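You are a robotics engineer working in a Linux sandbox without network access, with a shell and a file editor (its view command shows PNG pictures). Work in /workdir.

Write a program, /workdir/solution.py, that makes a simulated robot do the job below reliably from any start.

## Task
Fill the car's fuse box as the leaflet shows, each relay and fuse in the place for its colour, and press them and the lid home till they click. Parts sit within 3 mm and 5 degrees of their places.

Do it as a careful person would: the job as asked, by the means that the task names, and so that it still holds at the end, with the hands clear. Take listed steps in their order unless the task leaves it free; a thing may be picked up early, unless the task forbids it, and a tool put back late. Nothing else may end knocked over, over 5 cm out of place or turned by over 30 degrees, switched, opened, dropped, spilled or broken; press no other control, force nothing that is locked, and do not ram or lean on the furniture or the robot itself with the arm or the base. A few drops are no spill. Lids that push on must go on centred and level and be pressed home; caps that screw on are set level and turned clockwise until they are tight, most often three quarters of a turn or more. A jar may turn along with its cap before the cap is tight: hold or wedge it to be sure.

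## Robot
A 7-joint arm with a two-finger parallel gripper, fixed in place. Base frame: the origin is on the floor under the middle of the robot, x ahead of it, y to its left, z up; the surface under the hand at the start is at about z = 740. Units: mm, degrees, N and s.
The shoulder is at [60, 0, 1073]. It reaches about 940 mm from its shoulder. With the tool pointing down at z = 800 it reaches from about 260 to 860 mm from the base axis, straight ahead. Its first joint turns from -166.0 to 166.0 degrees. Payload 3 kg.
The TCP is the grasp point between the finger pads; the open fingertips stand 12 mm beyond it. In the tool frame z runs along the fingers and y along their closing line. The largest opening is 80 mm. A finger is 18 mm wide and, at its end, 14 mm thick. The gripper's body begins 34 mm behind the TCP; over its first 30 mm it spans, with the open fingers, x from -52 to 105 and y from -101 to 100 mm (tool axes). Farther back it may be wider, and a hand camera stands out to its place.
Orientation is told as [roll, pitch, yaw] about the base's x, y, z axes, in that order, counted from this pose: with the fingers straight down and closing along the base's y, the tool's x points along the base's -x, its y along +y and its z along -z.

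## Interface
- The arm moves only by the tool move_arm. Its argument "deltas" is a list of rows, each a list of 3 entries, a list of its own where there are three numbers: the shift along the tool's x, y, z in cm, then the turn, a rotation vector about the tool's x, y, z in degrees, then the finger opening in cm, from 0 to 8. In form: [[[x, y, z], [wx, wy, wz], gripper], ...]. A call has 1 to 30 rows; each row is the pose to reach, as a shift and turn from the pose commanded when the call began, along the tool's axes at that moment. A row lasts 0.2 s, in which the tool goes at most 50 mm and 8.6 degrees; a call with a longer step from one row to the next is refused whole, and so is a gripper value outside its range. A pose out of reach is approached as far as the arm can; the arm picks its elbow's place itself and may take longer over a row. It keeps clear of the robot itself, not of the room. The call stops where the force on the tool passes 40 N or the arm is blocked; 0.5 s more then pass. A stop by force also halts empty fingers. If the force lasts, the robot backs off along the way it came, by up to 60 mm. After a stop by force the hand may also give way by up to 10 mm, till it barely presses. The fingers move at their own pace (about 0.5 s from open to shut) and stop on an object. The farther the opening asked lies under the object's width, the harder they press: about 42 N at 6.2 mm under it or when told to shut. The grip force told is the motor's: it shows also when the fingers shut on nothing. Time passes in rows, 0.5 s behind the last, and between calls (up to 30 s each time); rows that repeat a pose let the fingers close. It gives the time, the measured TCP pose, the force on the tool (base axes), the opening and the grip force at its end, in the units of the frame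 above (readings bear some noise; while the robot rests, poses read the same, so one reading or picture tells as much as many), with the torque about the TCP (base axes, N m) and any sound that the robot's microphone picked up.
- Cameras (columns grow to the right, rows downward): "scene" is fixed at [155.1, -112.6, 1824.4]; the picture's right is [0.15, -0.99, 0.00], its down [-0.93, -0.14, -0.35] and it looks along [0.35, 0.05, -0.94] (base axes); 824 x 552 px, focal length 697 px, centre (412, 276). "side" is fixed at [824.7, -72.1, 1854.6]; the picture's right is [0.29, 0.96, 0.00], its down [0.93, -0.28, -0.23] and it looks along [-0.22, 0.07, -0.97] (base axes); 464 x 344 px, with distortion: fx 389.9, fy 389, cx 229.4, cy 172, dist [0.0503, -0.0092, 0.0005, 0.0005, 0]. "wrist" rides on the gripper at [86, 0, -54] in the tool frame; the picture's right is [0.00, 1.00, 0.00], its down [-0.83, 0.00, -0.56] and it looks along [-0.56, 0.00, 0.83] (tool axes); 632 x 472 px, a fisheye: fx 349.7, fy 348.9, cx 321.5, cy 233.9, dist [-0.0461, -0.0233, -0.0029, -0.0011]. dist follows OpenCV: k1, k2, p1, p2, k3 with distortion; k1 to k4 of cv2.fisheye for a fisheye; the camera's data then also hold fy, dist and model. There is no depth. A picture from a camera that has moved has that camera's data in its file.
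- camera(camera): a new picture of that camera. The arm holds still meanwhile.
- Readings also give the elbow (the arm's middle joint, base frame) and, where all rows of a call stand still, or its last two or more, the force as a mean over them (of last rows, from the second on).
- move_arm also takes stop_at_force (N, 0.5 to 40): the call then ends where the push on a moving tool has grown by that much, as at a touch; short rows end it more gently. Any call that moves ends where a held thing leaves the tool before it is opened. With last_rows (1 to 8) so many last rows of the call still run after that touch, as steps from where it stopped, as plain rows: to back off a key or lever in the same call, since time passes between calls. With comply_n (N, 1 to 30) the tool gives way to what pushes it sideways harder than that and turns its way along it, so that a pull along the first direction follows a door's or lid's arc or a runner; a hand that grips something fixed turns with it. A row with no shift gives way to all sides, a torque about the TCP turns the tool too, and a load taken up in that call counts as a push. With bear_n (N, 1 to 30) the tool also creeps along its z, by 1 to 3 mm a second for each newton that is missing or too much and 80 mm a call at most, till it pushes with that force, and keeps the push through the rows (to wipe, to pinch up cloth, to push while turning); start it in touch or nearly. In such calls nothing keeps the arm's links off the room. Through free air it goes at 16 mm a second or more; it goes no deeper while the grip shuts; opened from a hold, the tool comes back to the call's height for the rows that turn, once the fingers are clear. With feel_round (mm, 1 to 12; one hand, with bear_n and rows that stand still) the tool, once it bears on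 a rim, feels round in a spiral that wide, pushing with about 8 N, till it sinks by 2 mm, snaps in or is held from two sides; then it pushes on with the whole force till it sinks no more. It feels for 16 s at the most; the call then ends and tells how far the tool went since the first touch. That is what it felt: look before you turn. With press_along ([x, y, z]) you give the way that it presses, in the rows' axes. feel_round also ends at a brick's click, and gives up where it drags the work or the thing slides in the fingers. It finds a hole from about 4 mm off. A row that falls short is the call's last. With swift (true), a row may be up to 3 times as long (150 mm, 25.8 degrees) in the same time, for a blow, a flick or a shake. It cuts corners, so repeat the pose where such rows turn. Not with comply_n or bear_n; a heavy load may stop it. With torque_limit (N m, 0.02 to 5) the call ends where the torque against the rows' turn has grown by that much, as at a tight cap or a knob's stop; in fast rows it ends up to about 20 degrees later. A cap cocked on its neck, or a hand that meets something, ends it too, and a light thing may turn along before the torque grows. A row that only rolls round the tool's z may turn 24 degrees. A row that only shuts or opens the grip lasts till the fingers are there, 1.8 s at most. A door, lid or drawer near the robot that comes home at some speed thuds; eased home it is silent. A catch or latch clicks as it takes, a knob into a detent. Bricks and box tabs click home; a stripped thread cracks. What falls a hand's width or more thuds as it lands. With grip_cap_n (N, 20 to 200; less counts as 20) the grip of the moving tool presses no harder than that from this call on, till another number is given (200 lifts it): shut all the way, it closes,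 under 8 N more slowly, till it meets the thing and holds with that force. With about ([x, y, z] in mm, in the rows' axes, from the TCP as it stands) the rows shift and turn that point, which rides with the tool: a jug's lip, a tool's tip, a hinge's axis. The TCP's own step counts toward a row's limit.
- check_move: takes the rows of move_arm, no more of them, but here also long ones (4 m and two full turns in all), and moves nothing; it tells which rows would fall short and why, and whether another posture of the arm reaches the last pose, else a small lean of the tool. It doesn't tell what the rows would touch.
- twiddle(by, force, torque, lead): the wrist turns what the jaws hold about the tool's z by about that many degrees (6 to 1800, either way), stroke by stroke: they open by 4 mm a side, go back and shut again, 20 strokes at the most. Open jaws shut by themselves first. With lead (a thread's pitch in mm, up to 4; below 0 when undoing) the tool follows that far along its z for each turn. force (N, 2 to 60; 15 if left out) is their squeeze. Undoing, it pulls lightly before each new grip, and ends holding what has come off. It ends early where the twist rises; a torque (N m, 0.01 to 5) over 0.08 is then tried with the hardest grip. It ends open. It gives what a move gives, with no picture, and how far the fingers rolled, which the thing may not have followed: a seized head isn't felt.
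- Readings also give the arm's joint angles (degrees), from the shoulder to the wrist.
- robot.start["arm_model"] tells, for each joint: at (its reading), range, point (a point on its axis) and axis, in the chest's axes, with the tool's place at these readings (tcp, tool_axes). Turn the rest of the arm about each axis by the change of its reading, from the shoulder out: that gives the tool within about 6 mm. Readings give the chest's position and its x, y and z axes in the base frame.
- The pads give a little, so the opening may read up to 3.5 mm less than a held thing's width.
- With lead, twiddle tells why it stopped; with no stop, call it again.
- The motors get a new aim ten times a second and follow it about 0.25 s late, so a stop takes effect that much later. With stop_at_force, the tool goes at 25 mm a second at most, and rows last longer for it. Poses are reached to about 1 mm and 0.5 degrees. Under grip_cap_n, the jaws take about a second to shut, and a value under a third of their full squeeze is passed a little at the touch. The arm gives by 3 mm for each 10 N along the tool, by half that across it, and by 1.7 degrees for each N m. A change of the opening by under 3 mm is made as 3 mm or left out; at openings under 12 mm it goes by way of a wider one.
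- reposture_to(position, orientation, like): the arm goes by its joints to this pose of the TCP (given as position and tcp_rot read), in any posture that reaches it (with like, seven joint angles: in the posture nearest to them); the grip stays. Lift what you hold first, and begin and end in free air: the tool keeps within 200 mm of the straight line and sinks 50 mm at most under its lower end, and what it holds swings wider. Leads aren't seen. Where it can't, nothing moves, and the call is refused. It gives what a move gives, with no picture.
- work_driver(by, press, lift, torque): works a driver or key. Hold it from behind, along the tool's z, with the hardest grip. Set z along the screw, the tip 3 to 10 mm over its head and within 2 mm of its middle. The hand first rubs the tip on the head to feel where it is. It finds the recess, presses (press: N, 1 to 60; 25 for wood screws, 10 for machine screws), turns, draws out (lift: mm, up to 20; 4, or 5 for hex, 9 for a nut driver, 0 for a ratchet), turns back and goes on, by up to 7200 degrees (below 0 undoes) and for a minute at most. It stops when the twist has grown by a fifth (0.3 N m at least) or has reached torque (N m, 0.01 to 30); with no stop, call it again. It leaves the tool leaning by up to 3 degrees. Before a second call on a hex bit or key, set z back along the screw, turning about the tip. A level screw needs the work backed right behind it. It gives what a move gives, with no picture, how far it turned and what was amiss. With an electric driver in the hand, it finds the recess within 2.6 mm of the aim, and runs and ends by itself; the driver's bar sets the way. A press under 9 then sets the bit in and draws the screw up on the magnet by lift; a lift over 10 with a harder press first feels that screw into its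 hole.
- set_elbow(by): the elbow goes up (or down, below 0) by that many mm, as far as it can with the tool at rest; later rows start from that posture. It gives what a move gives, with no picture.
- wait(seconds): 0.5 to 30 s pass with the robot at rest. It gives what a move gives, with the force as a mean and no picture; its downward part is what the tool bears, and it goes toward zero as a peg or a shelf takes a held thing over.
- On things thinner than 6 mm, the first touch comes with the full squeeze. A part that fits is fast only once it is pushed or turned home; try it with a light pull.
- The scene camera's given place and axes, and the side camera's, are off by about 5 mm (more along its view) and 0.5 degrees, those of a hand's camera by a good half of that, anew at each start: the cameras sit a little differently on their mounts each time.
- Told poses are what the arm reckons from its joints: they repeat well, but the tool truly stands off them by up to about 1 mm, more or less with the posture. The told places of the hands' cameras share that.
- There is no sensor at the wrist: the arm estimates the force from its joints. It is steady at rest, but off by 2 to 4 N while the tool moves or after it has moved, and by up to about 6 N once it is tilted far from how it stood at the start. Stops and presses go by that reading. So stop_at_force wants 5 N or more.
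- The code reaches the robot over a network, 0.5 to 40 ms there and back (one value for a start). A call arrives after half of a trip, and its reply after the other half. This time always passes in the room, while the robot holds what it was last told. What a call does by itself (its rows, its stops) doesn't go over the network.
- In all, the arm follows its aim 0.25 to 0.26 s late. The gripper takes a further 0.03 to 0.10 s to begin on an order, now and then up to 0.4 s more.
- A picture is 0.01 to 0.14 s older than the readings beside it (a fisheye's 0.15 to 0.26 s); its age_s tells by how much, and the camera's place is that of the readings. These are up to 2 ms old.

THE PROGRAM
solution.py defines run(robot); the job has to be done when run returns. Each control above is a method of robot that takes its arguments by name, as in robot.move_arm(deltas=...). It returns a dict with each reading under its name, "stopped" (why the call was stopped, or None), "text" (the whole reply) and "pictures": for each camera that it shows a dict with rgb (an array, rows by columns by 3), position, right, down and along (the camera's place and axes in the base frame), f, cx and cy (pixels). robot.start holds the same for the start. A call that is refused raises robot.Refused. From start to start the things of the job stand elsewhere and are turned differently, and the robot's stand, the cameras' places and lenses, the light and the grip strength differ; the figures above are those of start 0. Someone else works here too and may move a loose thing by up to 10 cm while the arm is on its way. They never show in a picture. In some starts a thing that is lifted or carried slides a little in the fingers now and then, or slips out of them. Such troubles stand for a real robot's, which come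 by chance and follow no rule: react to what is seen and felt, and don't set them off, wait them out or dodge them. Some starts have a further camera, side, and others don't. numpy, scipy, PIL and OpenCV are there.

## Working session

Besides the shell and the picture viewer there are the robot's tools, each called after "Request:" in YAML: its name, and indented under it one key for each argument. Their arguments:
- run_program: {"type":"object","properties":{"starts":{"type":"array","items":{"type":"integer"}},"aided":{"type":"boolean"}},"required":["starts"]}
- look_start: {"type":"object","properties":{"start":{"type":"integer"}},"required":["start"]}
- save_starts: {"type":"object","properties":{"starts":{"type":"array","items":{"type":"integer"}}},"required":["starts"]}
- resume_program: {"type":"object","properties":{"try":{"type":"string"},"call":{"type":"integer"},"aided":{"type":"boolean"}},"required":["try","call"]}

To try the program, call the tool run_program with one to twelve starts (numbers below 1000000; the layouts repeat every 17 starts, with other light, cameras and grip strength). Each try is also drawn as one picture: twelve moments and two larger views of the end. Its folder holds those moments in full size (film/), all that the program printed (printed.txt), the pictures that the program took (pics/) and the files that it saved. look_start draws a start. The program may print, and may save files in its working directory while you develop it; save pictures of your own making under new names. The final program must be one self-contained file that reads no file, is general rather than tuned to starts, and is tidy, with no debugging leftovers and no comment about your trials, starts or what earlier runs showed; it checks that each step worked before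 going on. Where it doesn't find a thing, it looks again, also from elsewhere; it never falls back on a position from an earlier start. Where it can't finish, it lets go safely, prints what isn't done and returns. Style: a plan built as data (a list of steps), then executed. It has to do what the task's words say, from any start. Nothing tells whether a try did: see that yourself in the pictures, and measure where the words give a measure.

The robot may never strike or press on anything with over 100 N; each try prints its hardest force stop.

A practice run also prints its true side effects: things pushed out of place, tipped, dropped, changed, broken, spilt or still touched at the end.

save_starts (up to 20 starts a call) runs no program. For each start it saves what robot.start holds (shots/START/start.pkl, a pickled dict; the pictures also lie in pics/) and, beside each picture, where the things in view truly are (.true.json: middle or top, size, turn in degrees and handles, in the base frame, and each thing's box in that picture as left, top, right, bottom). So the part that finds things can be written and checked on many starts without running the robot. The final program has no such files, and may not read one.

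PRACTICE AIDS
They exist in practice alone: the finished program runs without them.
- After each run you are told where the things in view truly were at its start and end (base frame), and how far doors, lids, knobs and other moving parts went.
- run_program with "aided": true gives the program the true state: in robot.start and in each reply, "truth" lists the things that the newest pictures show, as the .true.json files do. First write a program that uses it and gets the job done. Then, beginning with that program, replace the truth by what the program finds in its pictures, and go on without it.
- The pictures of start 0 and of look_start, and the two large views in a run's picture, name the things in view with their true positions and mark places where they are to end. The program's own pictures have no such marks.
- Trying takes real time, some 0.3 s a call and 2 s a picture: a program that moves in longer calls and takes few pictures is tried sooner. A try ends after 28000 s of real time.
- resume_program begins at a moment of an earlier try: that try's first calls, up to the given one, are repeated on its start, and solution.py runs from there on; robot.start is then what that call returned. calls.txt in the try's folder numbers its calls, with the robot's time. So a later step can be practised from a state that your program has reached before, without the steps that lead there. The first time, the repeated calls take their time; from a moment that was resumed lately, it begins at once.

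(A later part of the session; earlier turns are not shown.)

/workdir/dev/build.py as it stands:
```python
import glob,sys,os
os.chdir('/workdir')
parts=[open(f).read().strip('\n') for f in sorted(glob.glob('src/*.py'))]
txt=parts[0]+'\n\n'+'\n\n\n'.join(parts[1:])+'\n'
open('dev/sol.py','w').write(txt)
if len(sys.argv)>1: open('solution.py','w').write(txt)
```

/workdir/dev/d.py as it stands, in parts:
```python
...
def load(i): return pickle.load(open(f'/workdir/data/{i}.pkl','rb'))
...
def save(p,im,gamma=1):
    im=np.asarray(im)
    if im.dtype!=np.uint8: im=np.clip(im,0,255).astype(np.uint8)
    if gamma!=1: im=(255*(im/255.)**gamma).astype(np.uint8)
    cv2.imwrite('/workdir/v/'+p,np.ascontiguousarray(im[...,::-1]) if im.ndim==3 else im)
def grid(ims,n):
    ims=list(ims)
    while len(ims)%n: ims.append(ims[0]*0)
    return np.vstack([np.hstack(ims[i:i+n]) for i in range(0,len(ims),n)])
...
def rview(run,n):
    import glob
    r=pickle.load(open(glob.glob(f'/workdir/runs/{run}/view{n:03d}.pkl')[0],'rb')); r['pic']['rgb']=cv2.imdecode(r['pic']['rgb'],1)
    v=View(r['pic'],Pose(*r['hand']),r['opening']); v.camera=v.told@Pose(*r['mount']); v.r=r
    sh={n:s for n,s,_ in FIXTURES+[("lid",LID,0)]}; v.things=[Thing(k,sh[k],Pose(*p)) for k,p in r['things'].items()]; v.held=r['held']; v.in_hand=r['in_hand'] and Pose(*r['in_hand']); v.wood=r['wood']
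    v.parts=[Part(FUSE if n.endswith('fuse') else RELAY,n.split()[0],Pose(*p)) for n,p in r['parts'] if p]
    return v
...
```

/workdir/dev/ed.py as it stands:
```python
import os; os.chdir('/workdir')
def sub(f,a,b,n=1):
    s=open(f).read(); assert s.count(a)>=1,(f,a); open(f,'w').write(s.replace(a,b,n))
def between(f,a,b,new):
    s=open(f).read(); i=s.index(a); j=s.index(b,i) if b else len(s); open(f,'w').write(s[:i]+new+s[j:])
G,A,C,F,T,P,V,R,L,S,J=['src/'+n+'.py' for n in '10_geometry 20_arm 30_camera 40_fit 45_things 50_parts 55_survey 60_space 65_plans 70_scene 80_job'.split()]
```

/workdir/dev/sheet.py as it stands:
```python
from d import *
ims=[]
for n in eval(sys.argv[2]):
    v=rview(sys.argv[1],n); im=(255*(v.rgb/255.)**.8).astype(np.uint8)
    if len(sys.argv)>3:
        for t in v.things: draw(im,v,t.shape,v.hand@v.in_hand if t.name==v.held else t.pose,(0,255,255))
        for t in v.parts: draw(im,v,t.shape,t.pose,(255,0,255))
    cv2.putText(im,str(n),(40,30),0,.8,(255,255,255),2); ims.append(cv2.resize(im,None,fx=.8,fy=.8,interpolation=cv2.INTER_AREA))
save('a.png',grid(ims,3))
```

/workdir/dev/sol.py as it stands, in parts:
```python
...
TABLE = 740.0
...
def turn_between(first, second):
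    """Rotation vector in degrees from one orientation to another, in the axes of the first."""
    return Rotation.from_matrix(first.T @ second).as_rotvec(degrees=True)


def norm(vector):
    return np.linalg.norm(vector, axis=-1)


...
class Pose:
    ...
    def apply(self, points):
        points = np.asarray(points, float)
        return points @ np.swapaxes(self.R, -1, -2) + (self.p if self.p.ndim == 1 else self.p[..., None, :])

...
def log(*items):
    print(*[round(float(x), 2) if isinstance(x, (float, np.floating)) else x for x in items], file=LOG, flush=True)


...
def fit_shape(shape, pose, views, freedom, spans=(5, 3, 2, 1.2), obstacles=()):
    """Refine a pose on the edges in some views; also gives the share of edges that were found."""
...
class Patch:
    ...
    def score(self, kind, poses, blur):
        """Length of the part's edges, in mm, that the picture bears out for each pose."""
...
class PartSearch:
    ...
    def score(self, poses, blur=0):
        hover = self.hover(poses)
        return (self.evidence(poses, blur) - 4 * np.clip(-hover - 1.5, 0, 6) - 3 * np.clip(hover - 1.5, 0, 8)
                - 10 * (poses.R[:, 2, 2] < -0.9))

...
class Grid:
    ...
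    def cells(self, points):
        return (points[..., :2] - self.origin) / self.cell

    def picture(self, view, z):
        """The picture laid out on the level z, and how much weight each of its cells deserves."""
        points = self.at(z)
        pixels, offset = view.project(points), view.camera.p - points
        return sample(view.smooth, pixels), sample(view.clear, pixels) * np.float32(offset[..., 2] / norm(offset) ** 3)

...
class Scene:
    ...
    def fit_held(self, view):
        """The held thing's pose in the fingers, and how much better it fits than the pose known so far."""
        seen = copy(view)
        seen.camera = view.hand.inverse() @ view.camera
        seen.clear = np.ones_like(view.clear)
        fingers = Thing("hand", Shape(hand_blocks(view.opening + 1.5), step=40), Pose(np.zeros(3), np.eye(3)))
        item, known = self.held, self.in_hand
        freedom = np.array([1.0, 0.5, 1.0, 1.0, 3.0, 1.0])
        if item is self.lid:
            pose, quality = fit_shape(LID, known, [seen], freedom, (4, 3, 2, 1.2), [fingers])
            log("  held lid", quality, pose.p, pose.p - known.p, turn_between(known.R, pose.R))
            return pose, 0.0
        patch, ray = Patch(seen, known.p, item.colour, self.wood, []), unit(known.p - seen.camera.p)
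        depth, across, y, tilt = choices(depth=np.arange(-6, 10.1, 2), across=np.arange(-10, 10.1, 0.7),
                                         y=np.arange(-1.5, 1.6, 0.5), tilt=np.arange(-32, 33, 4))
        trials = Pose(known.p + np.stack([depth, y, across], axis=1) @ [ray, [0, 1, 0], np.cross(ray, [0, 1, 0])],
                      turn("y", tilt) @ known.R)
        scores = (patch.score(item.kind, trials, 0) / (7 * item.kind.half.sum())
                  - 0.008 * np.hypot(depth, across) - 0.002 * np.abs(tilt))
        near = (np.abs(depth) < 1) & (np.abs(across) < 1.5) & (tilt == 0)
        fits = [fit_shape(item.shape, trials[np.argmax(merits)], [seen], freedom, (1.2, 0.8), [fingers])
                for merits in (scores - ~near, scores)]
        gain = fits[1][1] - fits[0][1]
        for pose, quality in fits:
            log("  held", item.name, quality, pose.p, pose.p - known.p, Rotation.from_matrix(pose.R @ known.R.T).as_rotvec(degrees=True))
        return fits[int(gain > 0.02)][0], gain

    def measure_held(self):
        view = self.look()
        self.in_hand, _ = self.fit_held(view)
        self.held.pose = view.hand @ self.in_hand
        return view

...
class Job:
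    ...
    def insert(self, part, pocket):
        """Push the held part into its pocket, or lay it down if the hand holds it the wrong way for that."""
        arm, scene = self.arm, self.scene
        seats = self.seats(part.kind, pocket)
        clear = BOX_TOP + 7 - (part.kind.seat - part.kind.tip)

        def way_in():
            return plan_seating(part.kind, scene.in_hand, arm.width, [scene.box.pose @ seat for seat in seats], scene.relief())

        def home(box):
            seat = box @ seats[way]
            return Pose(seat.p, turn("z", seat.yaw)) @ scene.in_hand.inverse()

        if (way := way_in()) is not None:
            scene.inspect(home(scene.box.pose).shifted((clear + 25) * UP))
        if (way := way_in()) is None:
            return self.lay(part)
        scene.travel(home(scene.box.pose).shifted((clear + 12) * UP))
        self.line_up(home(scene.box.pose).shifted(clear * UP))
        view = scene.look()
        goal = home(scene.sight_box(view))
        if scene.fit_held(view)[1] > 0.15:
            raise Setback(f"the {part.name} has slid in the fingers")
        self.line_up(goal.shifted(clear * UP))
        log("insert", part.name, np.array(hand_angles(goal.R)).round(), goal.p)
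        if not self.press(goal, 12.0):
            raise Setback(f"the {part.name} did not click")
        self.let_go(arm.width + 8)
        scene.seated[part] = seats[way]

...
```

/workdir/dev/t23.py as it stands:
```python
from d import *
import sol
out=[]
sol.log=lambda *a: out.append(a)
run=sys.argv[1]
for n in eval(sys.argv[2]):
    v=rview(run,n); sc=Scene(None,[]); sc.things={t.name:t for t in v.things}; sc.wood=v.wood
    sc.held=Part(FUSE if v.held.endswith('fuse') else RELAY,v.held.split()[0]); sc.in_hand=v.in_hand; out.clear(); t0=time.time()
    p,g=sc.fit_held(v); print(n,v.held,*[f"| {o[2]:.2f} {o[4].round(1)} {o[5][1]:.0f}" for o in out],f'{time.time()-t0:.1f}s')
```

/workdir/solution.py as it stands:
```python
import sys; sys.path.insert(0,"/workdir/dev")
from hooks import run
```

```bash
cd /workdir/dev; python3 - <<'EOF'
from ed import *
between(S,'        scores = (patch.score(item.kind, trials, 0)','    def measure_held(','''        scores = patch.score(item.kind, trials, 0) / (7 * item.kind.half.sum()) - 0.006 * np.abs(across) - 0.002 * np.abs(tilt)
        groups = [(depth == 0) & (np.abs(across) < 1.5) & (tilt == 0)] + [depth == value for value in np.unique(depth)]
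        fits = [fit_shape(item.shape, trials[np.argmax(scores - ~group)], [seen], freedom, (1.2, 0.8), [fingers])
                for group in groups]
        merits = [quality - 0.012 * norm(pose.p - known.p) - 0.003 * norm(turn_between(known.R, pose.R))
                  for pose, quality in fits]
        best = int(np.argmax(merits))
        pose, quality = fits[best]
        log("  held", item.name, quality, pose.p, pose.p - known.p, Rotation.from_matrix(pose.R @ known.R.T).as_rotvec(degrees=True), merits[best] - merits[0])
        return pose, merits[best] - merits[0]

''')
sub(J,'scene.fit_held(view)[1] > 0.15','scene.fit_held(view)[1] > 0.1')
EOF
python3 build.py; export OMP_NUM_THREADS=1; sed -i 's/{o\[5\]\[1\]:.0f}/{o[5][1]:.0f} gain {o[6]:.2f}/' t23.py;python3 t23.py 019_start18 "[47,98,104,108,111,117,126,129,139,142,145,154,159,165,170]";python3 t23.py 019_start17 "[139,145,152,156]"
```

```text
47 white relay | 0.73 [-0.8  1.4 -0.4] 1 gain 0.00 0.3s
98 black relay | 0.77 [-1.4 -0.6  1.2] -0 gain 0.00 0.2s
104 green relay | 0.77 [0.9 0.2 4.2] -1 gain 0.20 0.2s
108 blue fuse | 0.69 [-0.   0.   3.9] 1 gain 0.21 0.2s
111 blue fuse | 0.69 [-1.8  0.4 -0.4] 0 gain 0.00 0.1s
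117 blue fuse | 0.72 [-1.3  0.7  0. ] 3 gain 0.00 0.2s
126 yellow fuse | 0.77 [-2.8 -0.5  0.3] -1 gain 0.00 0.1s
129 yellow fuse | 0.75 [-0.7  0.8 -0.8] 5 gain 0.00 0.2s
139 yellow fuse | 0.74 [-0.7  0.5 -0.5] 2 gain 0.00 0.2s
142 red fuse | 0.71 [-6.2 -0.2  0.7] -0 gain 0.23 0.2s
145 red fuse | 0.65 [-1.   0.9  0.4] -2 gain 0.00 0.1s
154 red fuse | 0.74 [-1.7  0.8 -1. ] 5 gain 0.01 0.2s
159 red fuse | 0.75 [-1.1  1.  -1. ] 3 gain 0.00 0.2s
165 red fuse | 0.75 [-1.7  0.6 -0.3] 3 gain 0.00 0.2s
170 red fuse | 0.71 [-2.4  0.5  2.6] -0 gain 0.06 0.1s
139 green fuse | 0.69 [-0.2  0.7  2.1] 6 gain 0.07 0.2s
145 green fuse | 0.71 [-0.2  0.1 -0.4] -0 gain 0.01 0.2s
152 green fuse | 0.65 [0.1 0.4 0.5] 2 gain 0.00 0.1s
156 green fuse | 0.65 [ 1.   0.4 -1.3] -2 gain 0.00 0.1s
```

Request:
run_program:
  starts: [19,20,21,22]
  aided: true

```text
start 19: the program ran to its end; ended at 1374 s after 1054 calls; force stops 30, the hardest at 41 N; side effects: none; picture: runs/020_start19/film.png
truly, at the start (base frame, mm): fuse box middle [578.0, 398.0, 765.0], turned 41.0 degrees; blue fuse middle [395.0, 679.0, 767.0], turned -46.0 degrees; orange fuse middle [380.0, 608.0, 767.0], turned -46.0 degrees; yellow fuse middle [451.0, 621.0, 767.0], turned -46.0 degrees; green fuse middle [324.0, 666.0, 767.0], turned -46.0 degrees; yellow fuse middle [338.0, 741.0, 748.0], turned 132.0 degrees; red fuse middle [421.0, 725.0, 747.0], turned 8.0 degrees; green fuse middle [423.0, 650.0, 767.0], turned -46.0 degrees; orange fuse middle [481.0, 659.0, 747.0], turned 44.0 degrees; white relay middle [695.0, 109.0, 750.0], turned -78.0 degrees; black relay middle [594.0, 236.0, 750.0], turned 135.0 degrees; blue relay middle [698.0, 234.0, 768.0], turned -48.0 degrees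; black relay middle [761.0, 50.0, 750.0], turned 108.0 degrees; green relay middle [732.0, 197.0, 768.0], turned -48.0 degrees; clear lid middle [817.0, 275.0, 780.0], turned -48.0 degrees; fuse stand middle [387.0, 644.0, 751.0], turned -46.0 degrees
truly, at the end (base frame, mm): fuse box middle [578.0, 398.0, 765.0], turned 41.0 degrees; blue fuse middle [539.0, 332.0, 789.0], turned 41.0 degrees; orange fuse middle [380.0, 608.0, 767.0], turned -46.0 degrees; yellow fuse middle [570.0, 359.0, 789.0], turned 41.0 degrees; green fuse middle [586.0, 373.0, 789.0], turned 41.0 degrees; yellow fuse middle [601.0, 387.0, 789.0], turned 41.0 degrees; red fuse middle [618.0, 401.0, 789.0], turned 41.0 degrees; green fuse middle [633.0, 415.0, 789.0], turned 41.0 degrees; orange fuse middle [554.0, 346.0, 789.0], turned 41.0 degrees; white relay middle [505.0, 378.0, 793.0], turned 41.0 degrees; black relay middle [531.0, 400.0, 793.0], turned 41.0 degrees; blue relay middle [557.0, 423.0, 792.0], turned 41.0 degrees; black relay middle [582.0, 445.0, 792.0], turned 41.0 degrees; green relay middle [608.0, 467.0, 793.0], turned 41.0 degrees; clear lid middle [291.0, 379.0, 772.0], turned -61.0 degrees; relay stand middle [787.0, 248.0, 750.0], turned -48.0 degrees
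topped on its way (stopped in row 8: the force on the tool passed its limit at 40 N (the readings are from after the stop); the commanded pose is now the measured one)
press the orange fuse home: the arm stopped on its way (stopped in row 8: the force on the tool passed its limit at 40 N (the readings are from after the stop); the commanded pose is now the measured one)
press the orange fuse home: the arm stopped on its way (stopped in row 8: the force on the tool passed its limit at 40 N (the readings are from after the stop); the commanded pose is now the measured one)
press the orange fuse home: the arm stopped on its way (stopped in row 8: the force on the tool passed its limit at 40 N (the readings are from after the stop); the commanded pose is now the measured one)
press the orange fuse home: the arm stopped on its way (stopped in row 8: the force on the tool passed its limit at 40 N (the readings are from after the stop); the commanded pose is now the measured one)
press the orange fuse home: the arm stopped on its way (stopped in row 8: the force on the tool passed its limit at 40 N (the readings are from after the stop); the commanded pose is now the measured one)
press the orange fuse home: the arm stopped on its way (stopped in row 8: the force on the tool passed its limit at 40 N (the readings are from after the stop); the commanded pose is now the measured one)
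press the orange fuse home: the arm stopped on its way (stopped in row 8: the force on the tool passed its limit at 40 N (the readings are from after the stop); the commanded pose is now the measured one)
press the orange fuse home: the arm stopped on its way (stopped in row 8: the force on the tool passed its limit at 40 N (the readings are from after the stop); the commanded pose is now the measured one)
press the orange fuse home: the arm stopped on its way (stopped in row 8: the force on the tool passed its limit at 40 N (the readings are from after the stop); the commanded pose is now the measured one)
press the orange fuse home: the arm stopped on its way (stopped in row 8: the force on the tool passed its limit at 40 N (the readings are from after the stop); the commanded pose is now the measured one)
press the orange fuse home: the arm stopped on its way (stopped in row 8: the force on the tool passed its limit at 40 N (the readings are from after the stop); the commanded pose is now the measured one)
Not done: press the orange fuse home; press the lid home; take the hand away

start 20: the program ran to its end; ended at 758 s after 632 calls; force stops 0; side effects: none; picture: runs/020_start20/film.png
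truly, at the start (base frame, mm): fuse box middle [605.0, -130.0, 765.0], turned -90.0 degrees; blue fuse middle [533.0, 223.0, 744.0], turned -81.0 degrees; orange fuse middle [638.0, 24.0, 744.0], turned 80.0 degrees; yellow fuse middle [645.0, 70.0, 767.0], turned -90.0 degrees; green fuse middle [699.0, 46.0, 744.0], turned -113.0 degrees; yellow fuse middle [585.0, 150.0, 767.0], turned -90.0 degrees; red fuse middle [645.0, 190.0, 767.0], turned -90.0 degrees; green fuse middle [602.0, 242.0, 744.0], turned -41.0 degrees; orange fuse middle [532.0, 130.0, 744.0], turned -112.0 degrees; white relay middle [555.0, -465.0, 768.0], turned -90.0 degrees; black relay middle [546.0, -276.0, 750.0], turned -5.0 degrees; blue relay middle [663.0, -283.0, 756.0], turned 90.0 degrees; black relay middle [469.0, -498.0, 750.0], turned 165.0 degrees; green relay middle [555.0, -415.0, 768.0], turned -90.0 degrees; clear lid middle [691.0, -479.0, 780.0], turned -122.0 degrees; fuse stand middle [615.0, 130.0, 751.0], turned -90.0 degrees
truly, at the end (base frame, mm): fuse box middle [605.0, -130.0, 765.0], turned -90.0 degrees; blue fuse middle [382.0, -340.0, 792.0], turned 89.0 degrees; orange fuse middle [638.0, 24.0, 744.0], turned 80.0 degrees; yellow fuse middle [645.0, 70.0, 767.0], turned -90.0 degrees; green fuse middle [699.0, 46.0, 744.0], turned -113.0 degrees; yellow fuse middle [585.0, 150.0, 767.0], turned -90.0 degrees; red fuse middle [645.0, 190.0, 767.0], turned -90.0 degrees; green fuse middle [602.0, 242.0, 744.0], turned -41.0 degrees; orange fuse middle [532.0, 130.0, 744.0], turned -112.0 degrees; white relay middle [637.0, -62.0, 792.0], turned 90.0 degrees; black relay middle [637.0, -164.0, 793.0], turned -90.0 degrees; blue relay middle [637.0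, -130.0, 793.0], turned -90.0 degrees; black relay middle [637.0, -96.0, 793.0], turned -90.0 degrees; green relay middle [637.0, -198.0, 792.0], turned -90.0 degrees; clear lid middle [352.0, -275.0, 772.0], turned -90.0 degrees; relay stand middle [630.0, -415.0, 750.0], turned -90.0 degrees
press the black relay home: the black relay did not click
press the blue relay home: the arm stopped on its way (stopped in row 3: the arm was blocked (forearm on something outside); the commanded pose is now the measured one)
press the blue fuse home: the arm stopped on its way (out of reach)
press the blue fuse home: the arm stopped on its way (out of reach)
press the blue fuse home: the arm stopped on its way (out of reach)
press the blue fuse home: the arm stopped on its way (out of reach)
press the blue fuse home: the arm stopped on its way (out of reach)
press the blue fuse home: the arm stopped on its way (out of reach)
press the blue fuse home: the arm stopped on its way (out of reach)
press the blue fuse home: the arm stopped on its way (out of reach)
press the blue fuse home: the arm stopped on its way (out of reach)
press the blue fuse home: the arm stopped on its way (out of reach)
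press the blue fuse home: the arm stopped on its way (out of reach)
press the blue fuse home: the arm stopped on its way (out of reach)
press the blue fuse home: the arm stopped on its way (out of reach)
press the blue fuse home: the arm stopped on its way (out of reach)
press the blue fuse home: the arm stopped on its way (out of reach)
press the blue fuse home: the arm stopped on its way (out of reach)
press the blue fuse home: the arm stopped on its way (out of reach)
press the blue fuse home: the arm stopped on its way (out of reach)
press the blue fuse home: the arm stopped on its way (out of reach)
press the blue fuse home: the arm stopped on its way (out of reach)
press the blue fuse home: the arm stopped on its way (out of reach)
press the blue fuse home: the arm stopped on its way (out of reach)
press the blue fuse home: the arm stopped on its way (out of reach)
press the blue fuse home: the arm stopped on its way (out of reach)
press the blue fuse home: the arm stopped on its way (out of reach)
press the blue fuse home: the arm stopped on its way (out of reach)
press the blue fuse home: the arm stopped on its way (out of reach)
press the blue fuse home: the arm stopped on its way (out of reach)
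Not done: press the blue fuse home; press the orange fuse home; press the yellow fuse home; press the green fuse home; press the yellow fuse home; press the red fuse home; press the green fuse home; press the orange fuse home; press the lid home; take the hand away

start 21: the program ran to its end; ended at 3248 s after 2333 calls; force stops 0; side effects: none; picture: runs/020_start21/film.png
truly, at the start (base frame, mm): fuse box middle [459.0, 528.0, 765.0], turned -117.0 degrees; blue fuse middle [315.0, 739.0, 767.0], turned -45.0 degrees; orange fuse middle [238.0, 661.0, 747.0], turned -146.0 degrees; yellow fuse middle [406.0, 716.0, 747.0], turned -141.0 degrees; green fuse middle [376.0, 766.0, 744.0], turned -176.0 degrees; yellow fuse middle [231.0, 774.0, 749.0], turned 143.0 degrees; red fuse middle [197.0, 683.0, 744.0], turned 19.0 degrees; green fuse middle [338.0, 611.0, 768.0], turned -135.0 degrees; orange fuse middle [381.0, 634.0, 749.0], turned -45.0 degrees; white relay middle [752.0, 238.0, 758.0], turned -40.0 degrees; black relay middle [555.0, 378.0, 750.0], turned 29.0 degrees; blue relay middle [647.0, 457.0, 756.0], turned 135.0 degrees; black relay middle [728.0, 151.0, 750.0], turned 142.0 degrees; green relay middle [651.0, 276.0, 768.0], turned -45.0 degrees; clear lid middle [812.0, 354.0, 779.0], turned 160.0 degrees; relay stand middle [704.0, 329.0, 750.0], turned -45.0 degrees
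truly, at the end (base frame, mm): fuse box middle [459.0, 528.0, 765.0], turned -117.0 degrees; blue fuse middle [471.0, 604.0, 789.0], turned -117.0 degrees; orange fuse middle [462.0, 586.0, 790.0], turned -117.0 degrees; yellow fuse middle [433.0, 530.0, 789.0], turned 63.0 degrees; green fuse middle [442.0, 549.0, 789.0], turned -117.0 degrees; yellow fuse middle [453.0, 567.0, 790.0], turned -117.0 degrees; red fuse middle [423.0, 511.0, 789.0], turned -117.0 degrees; green fuse middle [397.0, 408.0, 836.0], turned 79.0 degrees; orange fuse middle [385.0, 630.0, 744.0], turned -135.0 degrees; white relay middle [519.0, 574.0, 793.0], turned -117.0 degrees; black relay middle [472.0, 483.0, 793.0], turned -117.0 degrees; blue relay middle [488.0, 513.0, 792.0], turned -117.0 degrees; black relay middle [503.0, 544.0, 793.0], turned -117.0 degrees; green relay middle [456.0, 453.0, 793.0], turned -117.0 degrees; clear lid middle [324.0, 292.0, 772.0], turned -41.0 degrees; relay stand middle [706.0, 328.0, 750.0], turned -45.0 degrees
press the black relay home: the arm stopped on its way (stopped in row 5: the held thing left the tool; the commanded pose is now the measured one)
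press the green fuse home: the arm stopped on its way (stopped in row 22: the held thing left the tool; the commanded pose is now the measured one)
press the green fuse home: the green fuse is not near its last place
press the green fuse home: the hand met something beside the green fuse
press the green fuse home: the hand met something beside the green fuse
press the green fuse home: the hand met something beside the green fuse
press the green fuse home: no green fuse is to be seen
press the green fuse home: the arm stopped on its way (stopped in row 5: the held thing left the tool; the commanded pose is now the measured one)
press the green fuse home: the green fuse was not where it had been
press the green fuse home: the arm stopped on its way (stopped in row 18: the held thing left the tool; the commanded pose is now the measured one)
press the green fuse home: the green fuse is not near its last place
press the green fuse home: no green fuse is to be seen
press the green fuse home: no green fuse is to be seen
press the green fuse home: no green fuse is to be seen
press the green fuse home: no green fuse is to be seen
press the green fuse home: no green fuse is to be seen
press the green fuse home: no green fuse is to be seen
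press the green fuse home: no green fuse is to be seen
press the green fuse home: no green fuse is to be seen
press the green fuse home: no green fuse is to be seen
press the green fuse home: no green fuse is to be seen
press the green fuse home: no green fuse is to be seen
press the green fuse home: no green fuse is to be seen
press the green fuse home: no green fuse is to be seen
press the green fuse home: no green fuse is to be seen
press the green fuse home: no green fuse is to be seen
press the green fuse home: no green fuse is to be seen
press the green fuse home: no green fuse is to be seen
press the green fuse home: no green fuse is to be seen
press the green fuse home: no green fuse is to be seen
press the green fuse home: no green fuse is to be seen
press the green fuse home: no green fuse is to be seen
press the green fuse home: no green fuse is to be seen
press the green fuse home: no green fuse is to be seen
press the green fuse home: no green fuse is to be seen
Not done: press the green fuse home; press the orange fuse home; press the lid home; take the hand away

start 22: the program ran to its end; ended at 1600 s after 1297 calls; force stops 0; side effects: none; picture: runs/020_start22/film.png
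truly, at the start (base frame, mm): fuse box middle [414.0, 513.0, 765.0], turned -45.0 degrees; blue fuse middle [179.0, 791.0, 747.0], turned 135.0 degrees; orange fuse middle [315.0, 765.0, 744.0], turned 52.0 degrees; yellow fuse middle [215.0, 822.0, 751.0], turned 154.0 degrees; green fuse middle [201.0, 630.0, 747.0], turned -137.0 degrees; yellow fuse middle [202.0, 697.0, 767.0], turned -45.0 degrees; red fuse middle [216.0, 767.0, 767.0], turned -45.0 degrees; green fuse middle [355.0, 716.0, 744.0], turned 175.0 degrees; orange fuse middle [103.0, 541.0, 744.0], turned 113.0 degrees; white relay middle [722.0, 230.0, 756.0], turned -56.0 degrees; black relay middle [466.0, 324.0, 750.0], turned 127.0 degrees; blue relay middle [542.0, 413.0, 758.0], turned 128.0 degrees; black relay middle [605.0, 184.0, 754.0], turned -135.0 degrees; green relay middle [580.0, 276.0, 768.0], turned -45.0 degrees; clear lid middle [661.0, 357.0, 780.0], turned -45.0 degrees
truly, at the end (base frame, mm): fuse box middle [414.0, 512.0, 765.0], turned -45.0 degrees; blue fuse middle [345.0, 547.0, 789.0], turned -45.0 degrees; orange fuse middle [449.0, 443.0, 789.0], turned -45.0 degrees; yellow fuse middle [404.0, 488.0, 789.0], turned -45.0 degrees; green fuse middle [389.0, 503.0, 789.0], turned -45.0 degrees; yellow fuse middle [374.0, 517.0, 789.0], turned -45.0 degrees; red fuse middle [419.0, 473.0, 789.0], turned -45.0 degrees; green fuse middle [434.0, 458.0, 789.0], turned -45.0 degrees; orange fuse middle [359.0, 532.0, 789.0], turned -45.0 degrees; white relay middle [389.0, 583.0, 793.0], turned -45.0 degrees; black relay middle [460.0, 511.0, 792.0], turned -45.0 degrees; blue relay middle [436.0, 535.0, 793.0], turned -45.0 degrees; black relay middle [412.0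, 559.0, 792.0], turned -45.0 degrees; green relay middle [484.0, 487.0, 792.0], turned -45.0 degrees; clear lid middle [414.0, 512.0, 804.0], turned -45.0 degrees; fuse box leaflet middle [607.0, 719.0, 873.0], turned -35.0 degrees
stand the lid on the table as a rest: the box is nowhere to be seen
press the yellow fuse home: there is no way to get at the yellow fuse
press the yellow fuse home: there is no way to get at the yellow fuse
press the yellow fuse home: there is no way to get at the yellow fuse
press the yellow fuse home: there is no way to get at the yellow fuse
Done.
```

```bash
cd /workdir; cat > dev/lg.sh <<'EOF'
#!/bin/bash
# lg.sh run fromview toview [exclude-regex] [width]
awk -v a=$2 -v b=$3 '/^view/{v=$2} v>=a && v<=b {print}' /workdir/runs/$1/log.txt | grep -v "${4:-^zzz}" | sed 's/  */ /g; s/array(//g' | cut -c1-${5:-130}
EOF
chmod +x dev/lg.sh; for r in 19 20; do awk '/^view/{v=$2} /^!!!/{print v, substr($0,1,70)}' runs/020_start$r/log.txt | head -4; done; n=$(awk '/^view/{v=$2} /^!!!/{print v}' runs/020_start19/log.txt | head -1); dev/lg.sh 020_start19 $((n-1)) $((n+2)) "push\|check"; tail -5 runs/020_start19/calls.txt | cut -c1-200
```

```text
82 !!!!! the arm stopped on its way (stopped in row 8: the force on the t
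84 !!!!! the arm stopped on its way (stopped in row 8: the force on the t
86 !!!!! the arm stopped on its way (stopped in row 8: the force on the t
88 !!!!! the arm stopped on its way (stopped in row 8: the force on the t
25 !!!!! the black relay did not click
32 !!!!! the arm stopped on its way (stopped in row 3: the arm was blocke
53 !!!!! the arm stopped on its way (out of reach)
54 !!!!! the arm stopped on its way (out of reach)
view 81 [ 820.9 -101.3 895.8] [-13. -15. -0.] t 1003.0
view 82 [ 857.1 -103.5 847.8] [-45. -32. -0.] t 1010.8
measure orange fuse 2 0.27 0.22 [ 867.24 -114.82 753.62] [ 2.29 -2.77 0.12] [ 0.57 0.16 -0.81]
!!!!! the arm stopped on its way (stopped in row 8: the force on the tool passed its limit at 40 N (the readings are from after th
view 83 [ 820.7 -102. 892.7] [-13. -15. 0.] t 1015.7
view 84 [ 856.2 -103.3 845.5] [-45. -32. -0.] t 1023.2
measure orange fuse 2 0.26 0.21 [ 868.39 -114.52 753.3 ] [ 3.45 -2.46 -0.19] [-0.55 -0.12 -0.83]
!!!!! the arm stopped on its way (stopped in row 8: the force on the tool passed its limit at 40 N (the readings are from after th
1050 1369.7 s move_arm
1051 1370.6 s move_arm
1052 1371.3 s move_arm
1053 1371.3 s camera
1054 1373.8 s move_arm
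```

View /workdir/runs/020_start19/film.png

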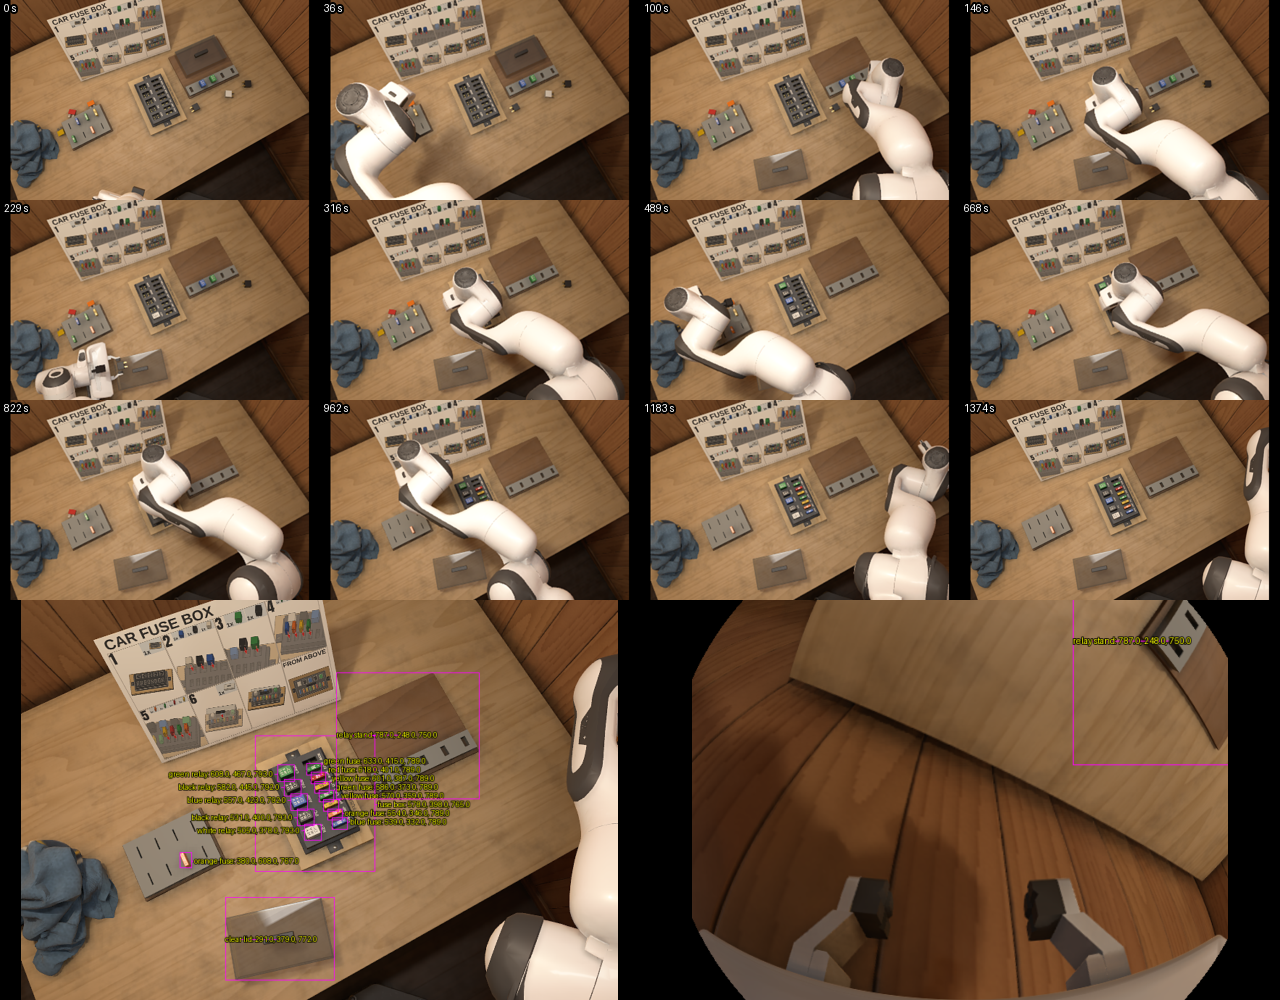

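```bash
cd /workdir/dev; export OMP_NUM_THREADS=1; lg.sh 2>/dev/null; ./lg.sh 020_start19 0 14 "^view" 1500 | grep "search\|found"; cat > wmap.py <<'EOF'
from d import *
import glob
ims=[]
for run in sys.argv[1:]:
    f=sorted(glob.glob(f'/workdir/runs/{run}/world*.pkl'))[0]; S,T,P=pickle.load(open(f,'rb')); n=int(f[-7:-4])
    V=[rview(run,k) for k in range(max(0,n-11),n)]
    g=S.grid; tot=0; W=1e-9
    for v in V:
        a,w=g.picture(v,TABLE); w=np.sqrt(w); tot=tot+a*w[...,None]; W=W+w
    a=np.ascontiguousarray(tot/W[...,None]*.8+np.dstack([S.heights*.3,S.taken*20,S.heights*.5]))
    cv2.polylines(a,[np.int32(g.cells(S.table.apply(np.array([[1,1,0],[1,-1,0],[-1,-1,0],[-1,1,0]])*np.append(S.half,0))))],True,(0,255,0),1)
    for nm,p,R,sc,_ in P: cv2.circle(a,tuple(np.int32(g.cells(p)).tolist()),5,(255,255,255) if sc>.4 else (255,0,0),1)
    a=np.ascontiguousarray(a[::-1]); cv2.putText(a,run,(5,15),0,.5,(255,255,255),1); ims.append(a)
save('a.png',grid(ims,min(4,len(ims))))
EOF
python3 wmap.py 020_start19 020_start20 020_start21 020_start22
```

```text
found box [579.84 395.96 740. ] 40.84 0.69
found fuse stand [391. 642.71 740. ] 133.9 0.73
found relay stand [788.65 243.94 740. ] -48.0 0.78
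found lid [816.34 275.58 747.61] 132.42 0.58
search [('white relay', [694., 116., 750.]), 0.6), ('black relay', [597., 233., 750.]), 0.62), ('blue relay', [698., 235., 774.]), 0.56), ('black relay', [763., 46., 750.]), 0.54), ('green relay', [732., 198., 774.]), 0.48), ('blue fuse', [394., 680., 774.]), 0.5), ('orange fuse', [484., 664., 746.]), 0.54), ('yellow fuse', [332., 737., 749.]), 0.6), ('green fuse', [324., 666., 774.]), 0.51), ('yellow fuse', [450., 622., 774.]), 0.45), ('red fuse', [426., 726., 746.]), 0.55), ('green fuse', [422., 651., 774.]), 0.51), ('orange fuse', [ 865., -112., 753.]), 0.32)]
```

View /workdir/v/a.png

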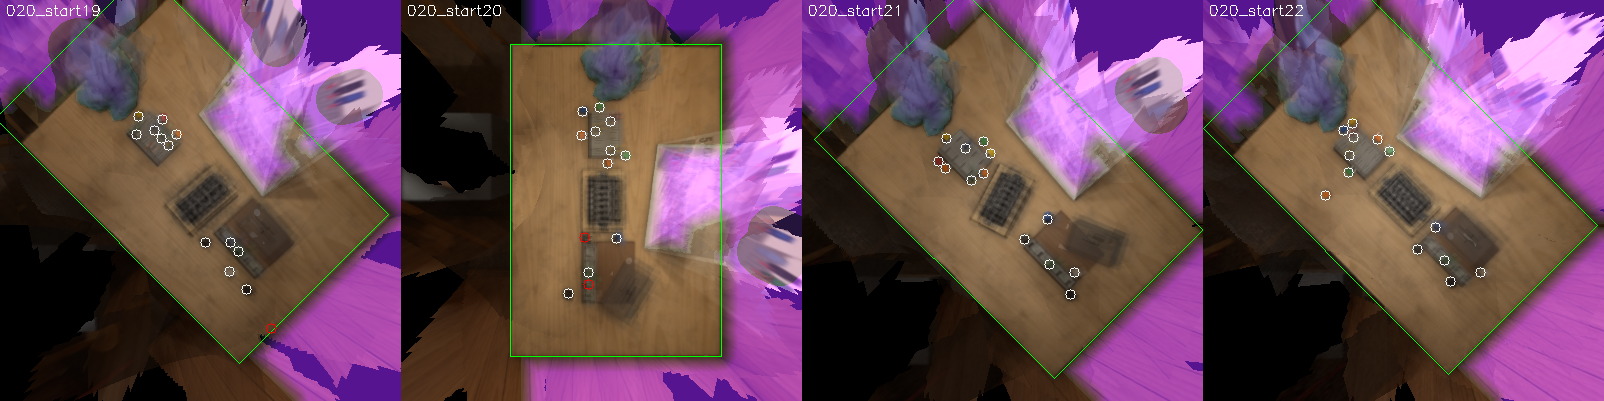

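```bash
cd /workdir/dev; ./lg.sh 020_start20 22 26 "check\|found\|box" 110 | head -40; echo; ./lg.sh 020_start20 31 33 "check\|push"; echo;  ./lg.sh 020_start20 51 54 "check\|push"; head -c 600 ../runs/020_start20/calls.txt | head -5
```

```text
view 22 [ 380.9 -198.5 914.6] [82. -0. -0.] t 204.5
view 23 [ 379.9 -170.6 852.1] [90. 84. -1.] t 209.6
measure black relay 2 0.75 0.57 [ 380.22 -206. 799.54] [-0.55 -0.5 0.61] [-1. -0. -0.]
take black relay 200.0 0.26 [91. 84. -0.] short 0.0 off [ 0.29 -0.4 0.36]
 width 27.3 for 28.0 [-1.8 -2. -4. ]
view 24 [515.7 -36.2 855.2] [120. -6. -0.] t 226.1
 held black relay 0.7 [-1.1 0.59 8.44] [-1.62 0.59 -0.15] [-0.56 0.11 1.13] 0.02
view 25 [637.5 -98.1 829. ] [91. -6. -1.] t 233.4
 held black relay 0.6 [-2.01 0.19 8.72] [-0.91 -0.4 0.28] [-0.02 -0.07 -0.42] 0.0
insert black relay [91. -6. -1.] [637.85 -98.74 806.53]
 push [0.25 0.14 9.77] [0.3 0.7 0.8]
 push [0.25 0.14 9.77] [-0.5 0.9 4.7]
 push [0.25 0.34 6.27] [-0.2 2.5 3.6]
 push [0.15 0.44 5.97] [0.3 2.2 8.2]
 push [0.25 0.34 5.77] [-1. 2.6 12.6]
 push [0.15 0.44 4.67] [-2.6 2.6 15.3]
 push [0.05 0.44 4.57] [-1.1 1.9 19.1]
 push [-0.05 0.44 4.47] [-2.7 2.4 23.9]
 push [0.05 0.44 4.57] [-1. 1.9 18.7]
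 push [-0.15 0.24 3.97] [-3.6 2.3 25.8]
 push [-0.55 0.34 3.87] [-1.8 3.2 19.2]
 push [-0.65 0.34 3.67] [-3.6 3.7 23.7]
 press [-0.65 0.34 3.67] [-3.6 3.7 23.7] 27.3 [] None
!!!!! the black relay did not click
view 26 [516.5 -37.9 854.6] [121. -6. -1.] t 271.9
 held black relay 0.68 [-1.45 0.43 8.63] [-0.35 -0.16 0.19] [ 0.46 0.01 -0.21] 0.0

view 31 [ 351.5 -198.5 915.9] [80. 0. -0.] t 336.6
view 32 [ 350.4 -171.7 851.8] [89. 84. -0.] t 341.7
measure blue relay 2 0.75 0.65 [ 350.16 -208.71 799.32] [-0.72 -2.76 -0.02] [-1. -0. 0.]
!!!!! the arm stopped on its way (stopped in row 3: the arm was blocked (forearm on something outside); the commanded pose is now 
view 33 [ 348.4 -202.6 915. ] [99. 0. -0.] t 349.6

view 51 [531.5 233.6 828. ] [99. -0. 0.] t 580.2
measure blue fuse 2 0.77 0.77 [532.25 229.11 744.44] [-0.1 0.19 -0.18] [-1. -0. -0.]
take blue fuse 200.0 0.3 [98. 0. 0.] short 0.0 off [ 0.21 -0.27 -0.1 ]
 width 28.3 for 29.0 [ 0.7 -0.2 -0.7]
view 52 [ 388.2 -337.6 845.1] [-0. 0. -0.] t 599.0
 held blue fuse 0.69 [2.42 0.07 8.07] [-1.28 0.07 -0.18] [-0.1 -0.02 -0.26] 0.02
lay blue fuse 0.07 [-90. 0. -0.] short 2.98
view 53 [ 382. -354. 911.1] [-92. -0. -0.] t 613.5
!!!!! the arm stopped on its way (out of reach)
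view 54 [ 382.2 -355.1 911.6] [-92. -0. 0.] t 618.8
!!!!! the arm stopped on its way (out of reach)
1 1.0 s move_arm
2 1.0 s camera
3 3.3 s move_arm
4 4.0 s move_arm
5 4.0 s camera
```

View /workdir/runs/020_start20/film.png

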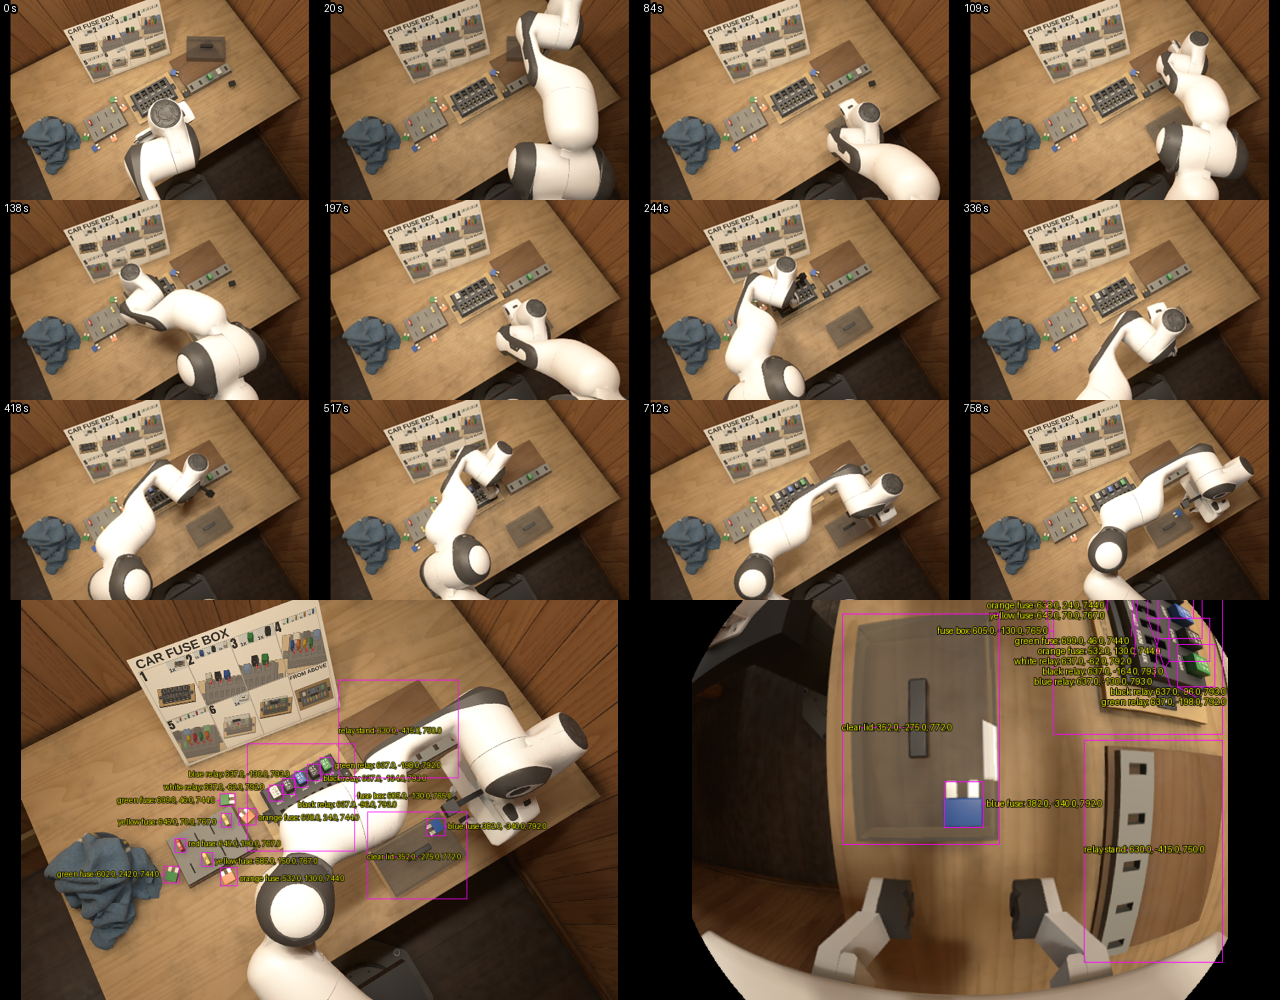

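```bash
cd /workdir/dev; awk '/^view/{v=$2} /^!!!|^take|^drag|^lay|^  width|^=====/{print v, $0}' ../runs/020_start21/log.txt | sed 's/  */ /g' | cut -c1-100 | grep -n "" | sed -n '1,200p' | grep -A7 -B3 "left the tool\|green fuse home" | grep -v "no green" | head -60; echo; ./lg.sh 020_start22 0 11 "^view" 200 | head -24
```

```text
10:21 ===== press the black relay home
11:23 take black relay 200.0 0.8 [54. 0. 0.] short 0.0 off [-0.25 -0.77 0.2 ]
12:23 width 27.4 for 32.09 [-1.3 0.3 0.8]
13:23 !!!!! the arm stopped on its way (stopped in row 5: the held thing left the tool; the commanded p
14:25 take black relay 200.0 0.72 [74. 0. 0.] short 0.0 off [-0.25 0.51 0.1 ]
15:25 width 27.3 for 35.58 [-1.6 -1. -0.2]
16:26 lay black relay 0.0 [-45. -2. 0.] short 0.0
17:28 take black relay 200.0 0.45 [-45. 78. 0.] short 0.0 off [-0.33 0.71 0. ]
18:28 width 27.4 for 28.0 [ 0.9 -5.5 -0.4]
19:30 ===== press the blue relay home
20:32 take blue relay 200.0 0.27 [ 6. 0. -12.] short 0.0 off [-0.06 0.13 -0.64]
--
48:66 lay yellow fuse 0.24 [135. -21. 0.] short 0.0
49:68 take yellow fuse 200.0 1.03 [46. 78. 0.] short 0.0 off [ 0.43 -0.37 -0.54]
50:68 width 28.5 for 29.0 [-1.6 -6.4 -1.8]
51:70 ===== press the green fuse home
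52:72 take green fuse 200.0 0.29 [-135. 0. 0.] short 0.0 off [0.6 0.11 0.76]
53:72 width 28.6 for 29.0 [-0.7 0.1 -0.7]
54:74 !!!!! the arm stopped on its way (stopped in row 22: the held thing left the tool; the commanded 
55:81 !!!!! the green fuse is not near its last place
56:94 take green fuse 20.0 1.75 [ 94. -20. 0.] short 0.0 off [-0.26 -0.13 -0.95]
57:94 width 33.4 for 34.4 [-0.1 -0.4 -0.2]
58:95 lay green fuse 0.24 [ 50. -11. 1.] short 0.0
59:97 take green fuse 200.0 0.93 [-40. 84. -0.] short 23.45 off [ 1.66 -0.83 23.45]
60:97 !!!!! the hand met something beside the green fuse
61:99 take green fuse 200.0 2.26 [-40. 78. 0.] short 16.1 off [ 1.69 -0.7 16.1 ]
--
82:121 lay red fuse 0.71 [140. -4. 1.] short 0.0
83:123 take red fuse 200.0 2.93 [-40. 85. 0.] short 0.0 off [-0.64 -0.26 0.22]
84:123 width 28.6 for 29.0 [ 0.7 -4. 1.4]
85:125 ===== press the green fuse home
87:142 take green fuse 200.0 2.18 [ 10. -18. 25.] short 0.0 off [-0.7 -0.08 0.37]
88:142 width 28.3 for 29.0 [ 0.4 0.8 -1.2]
89:142 !!!!! the arm stopped on its way (stopped in row 5: the held thing left the tool; the commanded 
90:148 !!!!! the green fuse was not where it had been
91:150 take green fuse 200.0 2.61 [-170. 29. -26.] short 0.0 off [-0.23 -0.12 0.01]
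92:150 width 28.3 for 29.0 [-0.2 -0.1 -1.3]
93:150 !!!!! the arm stopped on its way (stopped in row 18: the held thing left the tool; the commanded
94:156 !!!!! the green fuse is not near its last place

===== stand the lid on the table as a rest
found box [415.72 507.6 740. ] -45.26 0.4
found fuse stand [241.86 697.74 740. ] 134.78 0.59
found relay stand [632.55 325.24 740. ] -45.11 0.49
found box [416.66 509.38 740. ] -45.34 0.36
found fuse stand [241.5 700.17 740. ] 134.95 0.47
found relay stand [633.24 325.31 740. ] -45.12 0.48
found box [416.13 509.56 740. ] 134.84 0.37
found fuse stand [241.02 700.42 740. ] 134.98 0.47
found relay stand [633.18 325.34 740. ] -45.21 0.43
!!!!! the box is nowhere to be seen
```

```bash
cd /workdir/dev; export OMP_NUM_THREADS=1; ./lg.sh 020_start21 73 82 "push\|check\|found" 150; ./lg.sh 020_start21 139 157 "push\|check\|found\|^view" 150; python3 sheet.py 020_start21 "[75,76,97,141,142,150,151,153,170]" o
```

```text
view 73 [542.7 388. 855.8] [63. 0. -0.] t 858.9
 held green fuse 0.47 [1.57 0.26 0.68] [ 2.08 0.26 -8.72] [ 0.02 26.16 -0.03] 0.0
view 74 [438.2 166.9 848.6] [-44. 24. 0.] t 863.7
 held green fuse 0.44 [ 0.69 -0.59 1.12] [-0.88 -0.85 0.44] [-1.03 1.27 0.63] 0.0
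!!!!! the arm stopped on its way (stopped in row 22: the held thing left the tool; the commanded pose is now the measured one)
view 75 [365.2 282.6 911.3] [117. 0. 0.] t 872.5
view 76 [379.8 262.2 877. ] [135. -27. -1.] t 876.2
measure green fuse 2 0.39 0.09 [359.55 271.13 796.35] [-8.46 -4.95 0.85] [-0.09 0.06 0.99]
view 77 [ 394.2 252.1 1001.7] [137. -0. -0.] t 879.5
view 78 [ 333.2 278.2 1001.5] [-3. -0. 0.] t 885.0
view 79 [ 465.2 348.6 1026. ] [-143. -15. 0.] t 892.9
view 80 [ 338.6 147.4 1001.5] [77. 0. 0.] t 898.1
search [('green fuse', [385., 239., 828.]), 0.23)]
view 81 [425.1 216.7 967.4] [151. -15. 0.] t 904.1
search [('green fuse', None, 0.0)]
!!!!! the green fuse is not near its last place
view 82 [ 450.2 181. 1030.6] [25. 0. -0.] t 912.3
search [('orange fuse', [390., 634., 745.]), 0.61), ('green fuse', [464., 209., 773.]), 0.36)]
measure green fuse 2 0.7 0.22 [463.54 208.45 773.77] [-0.73 -0.25 1.16] [0.1 0.43 0.9 ]
take green fuse 200.0 2.18 [ 10. -18. 25.] short 0.0 off [-0.7 -0.08 0.37]
 width 28.3 for 29.0 [ 0.4 0.8 -1.2]
!!!!! the arm stopped on its way (stopped in row 5: the held thing left the tool; the commanded pose is now the measured one)
measure green fuse 2 0.4 0.24 [463.73 202.22 768.89] [-2.94 8.22 20.89] [-0.07 0.22 0.97]
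search [('green fuse', [463., 205., 773.]), 0.35)]
!!!!! the green fuse was not where it had been
measure green fuse 2 0.62 0.29 [462.7 204.49 774.3 ] [-0.62 -0.1 1.03] [-0.08 -0.43 0.9 ]
take green fuse 200.0 2.61 [-170. 29. -26.] short 0.0 off [-0.23 -0.12 0.01]
 width 28.3 for 29.0 [-0.2 -0.1 -1.3]
!!!!! the arm stopped on its way (stopped in row 18: the held thing left the tool; the commanded pose is now the measured one)
measure green fuse 2 0.31 0.07 [355.06 445.39 763.54] [10.69 -1.41 15.54] [-0.97 -0.16 -0.2 ]
search [('green fuse', None, 0.0)]
!!!!! the green fuse is not near its last place
```

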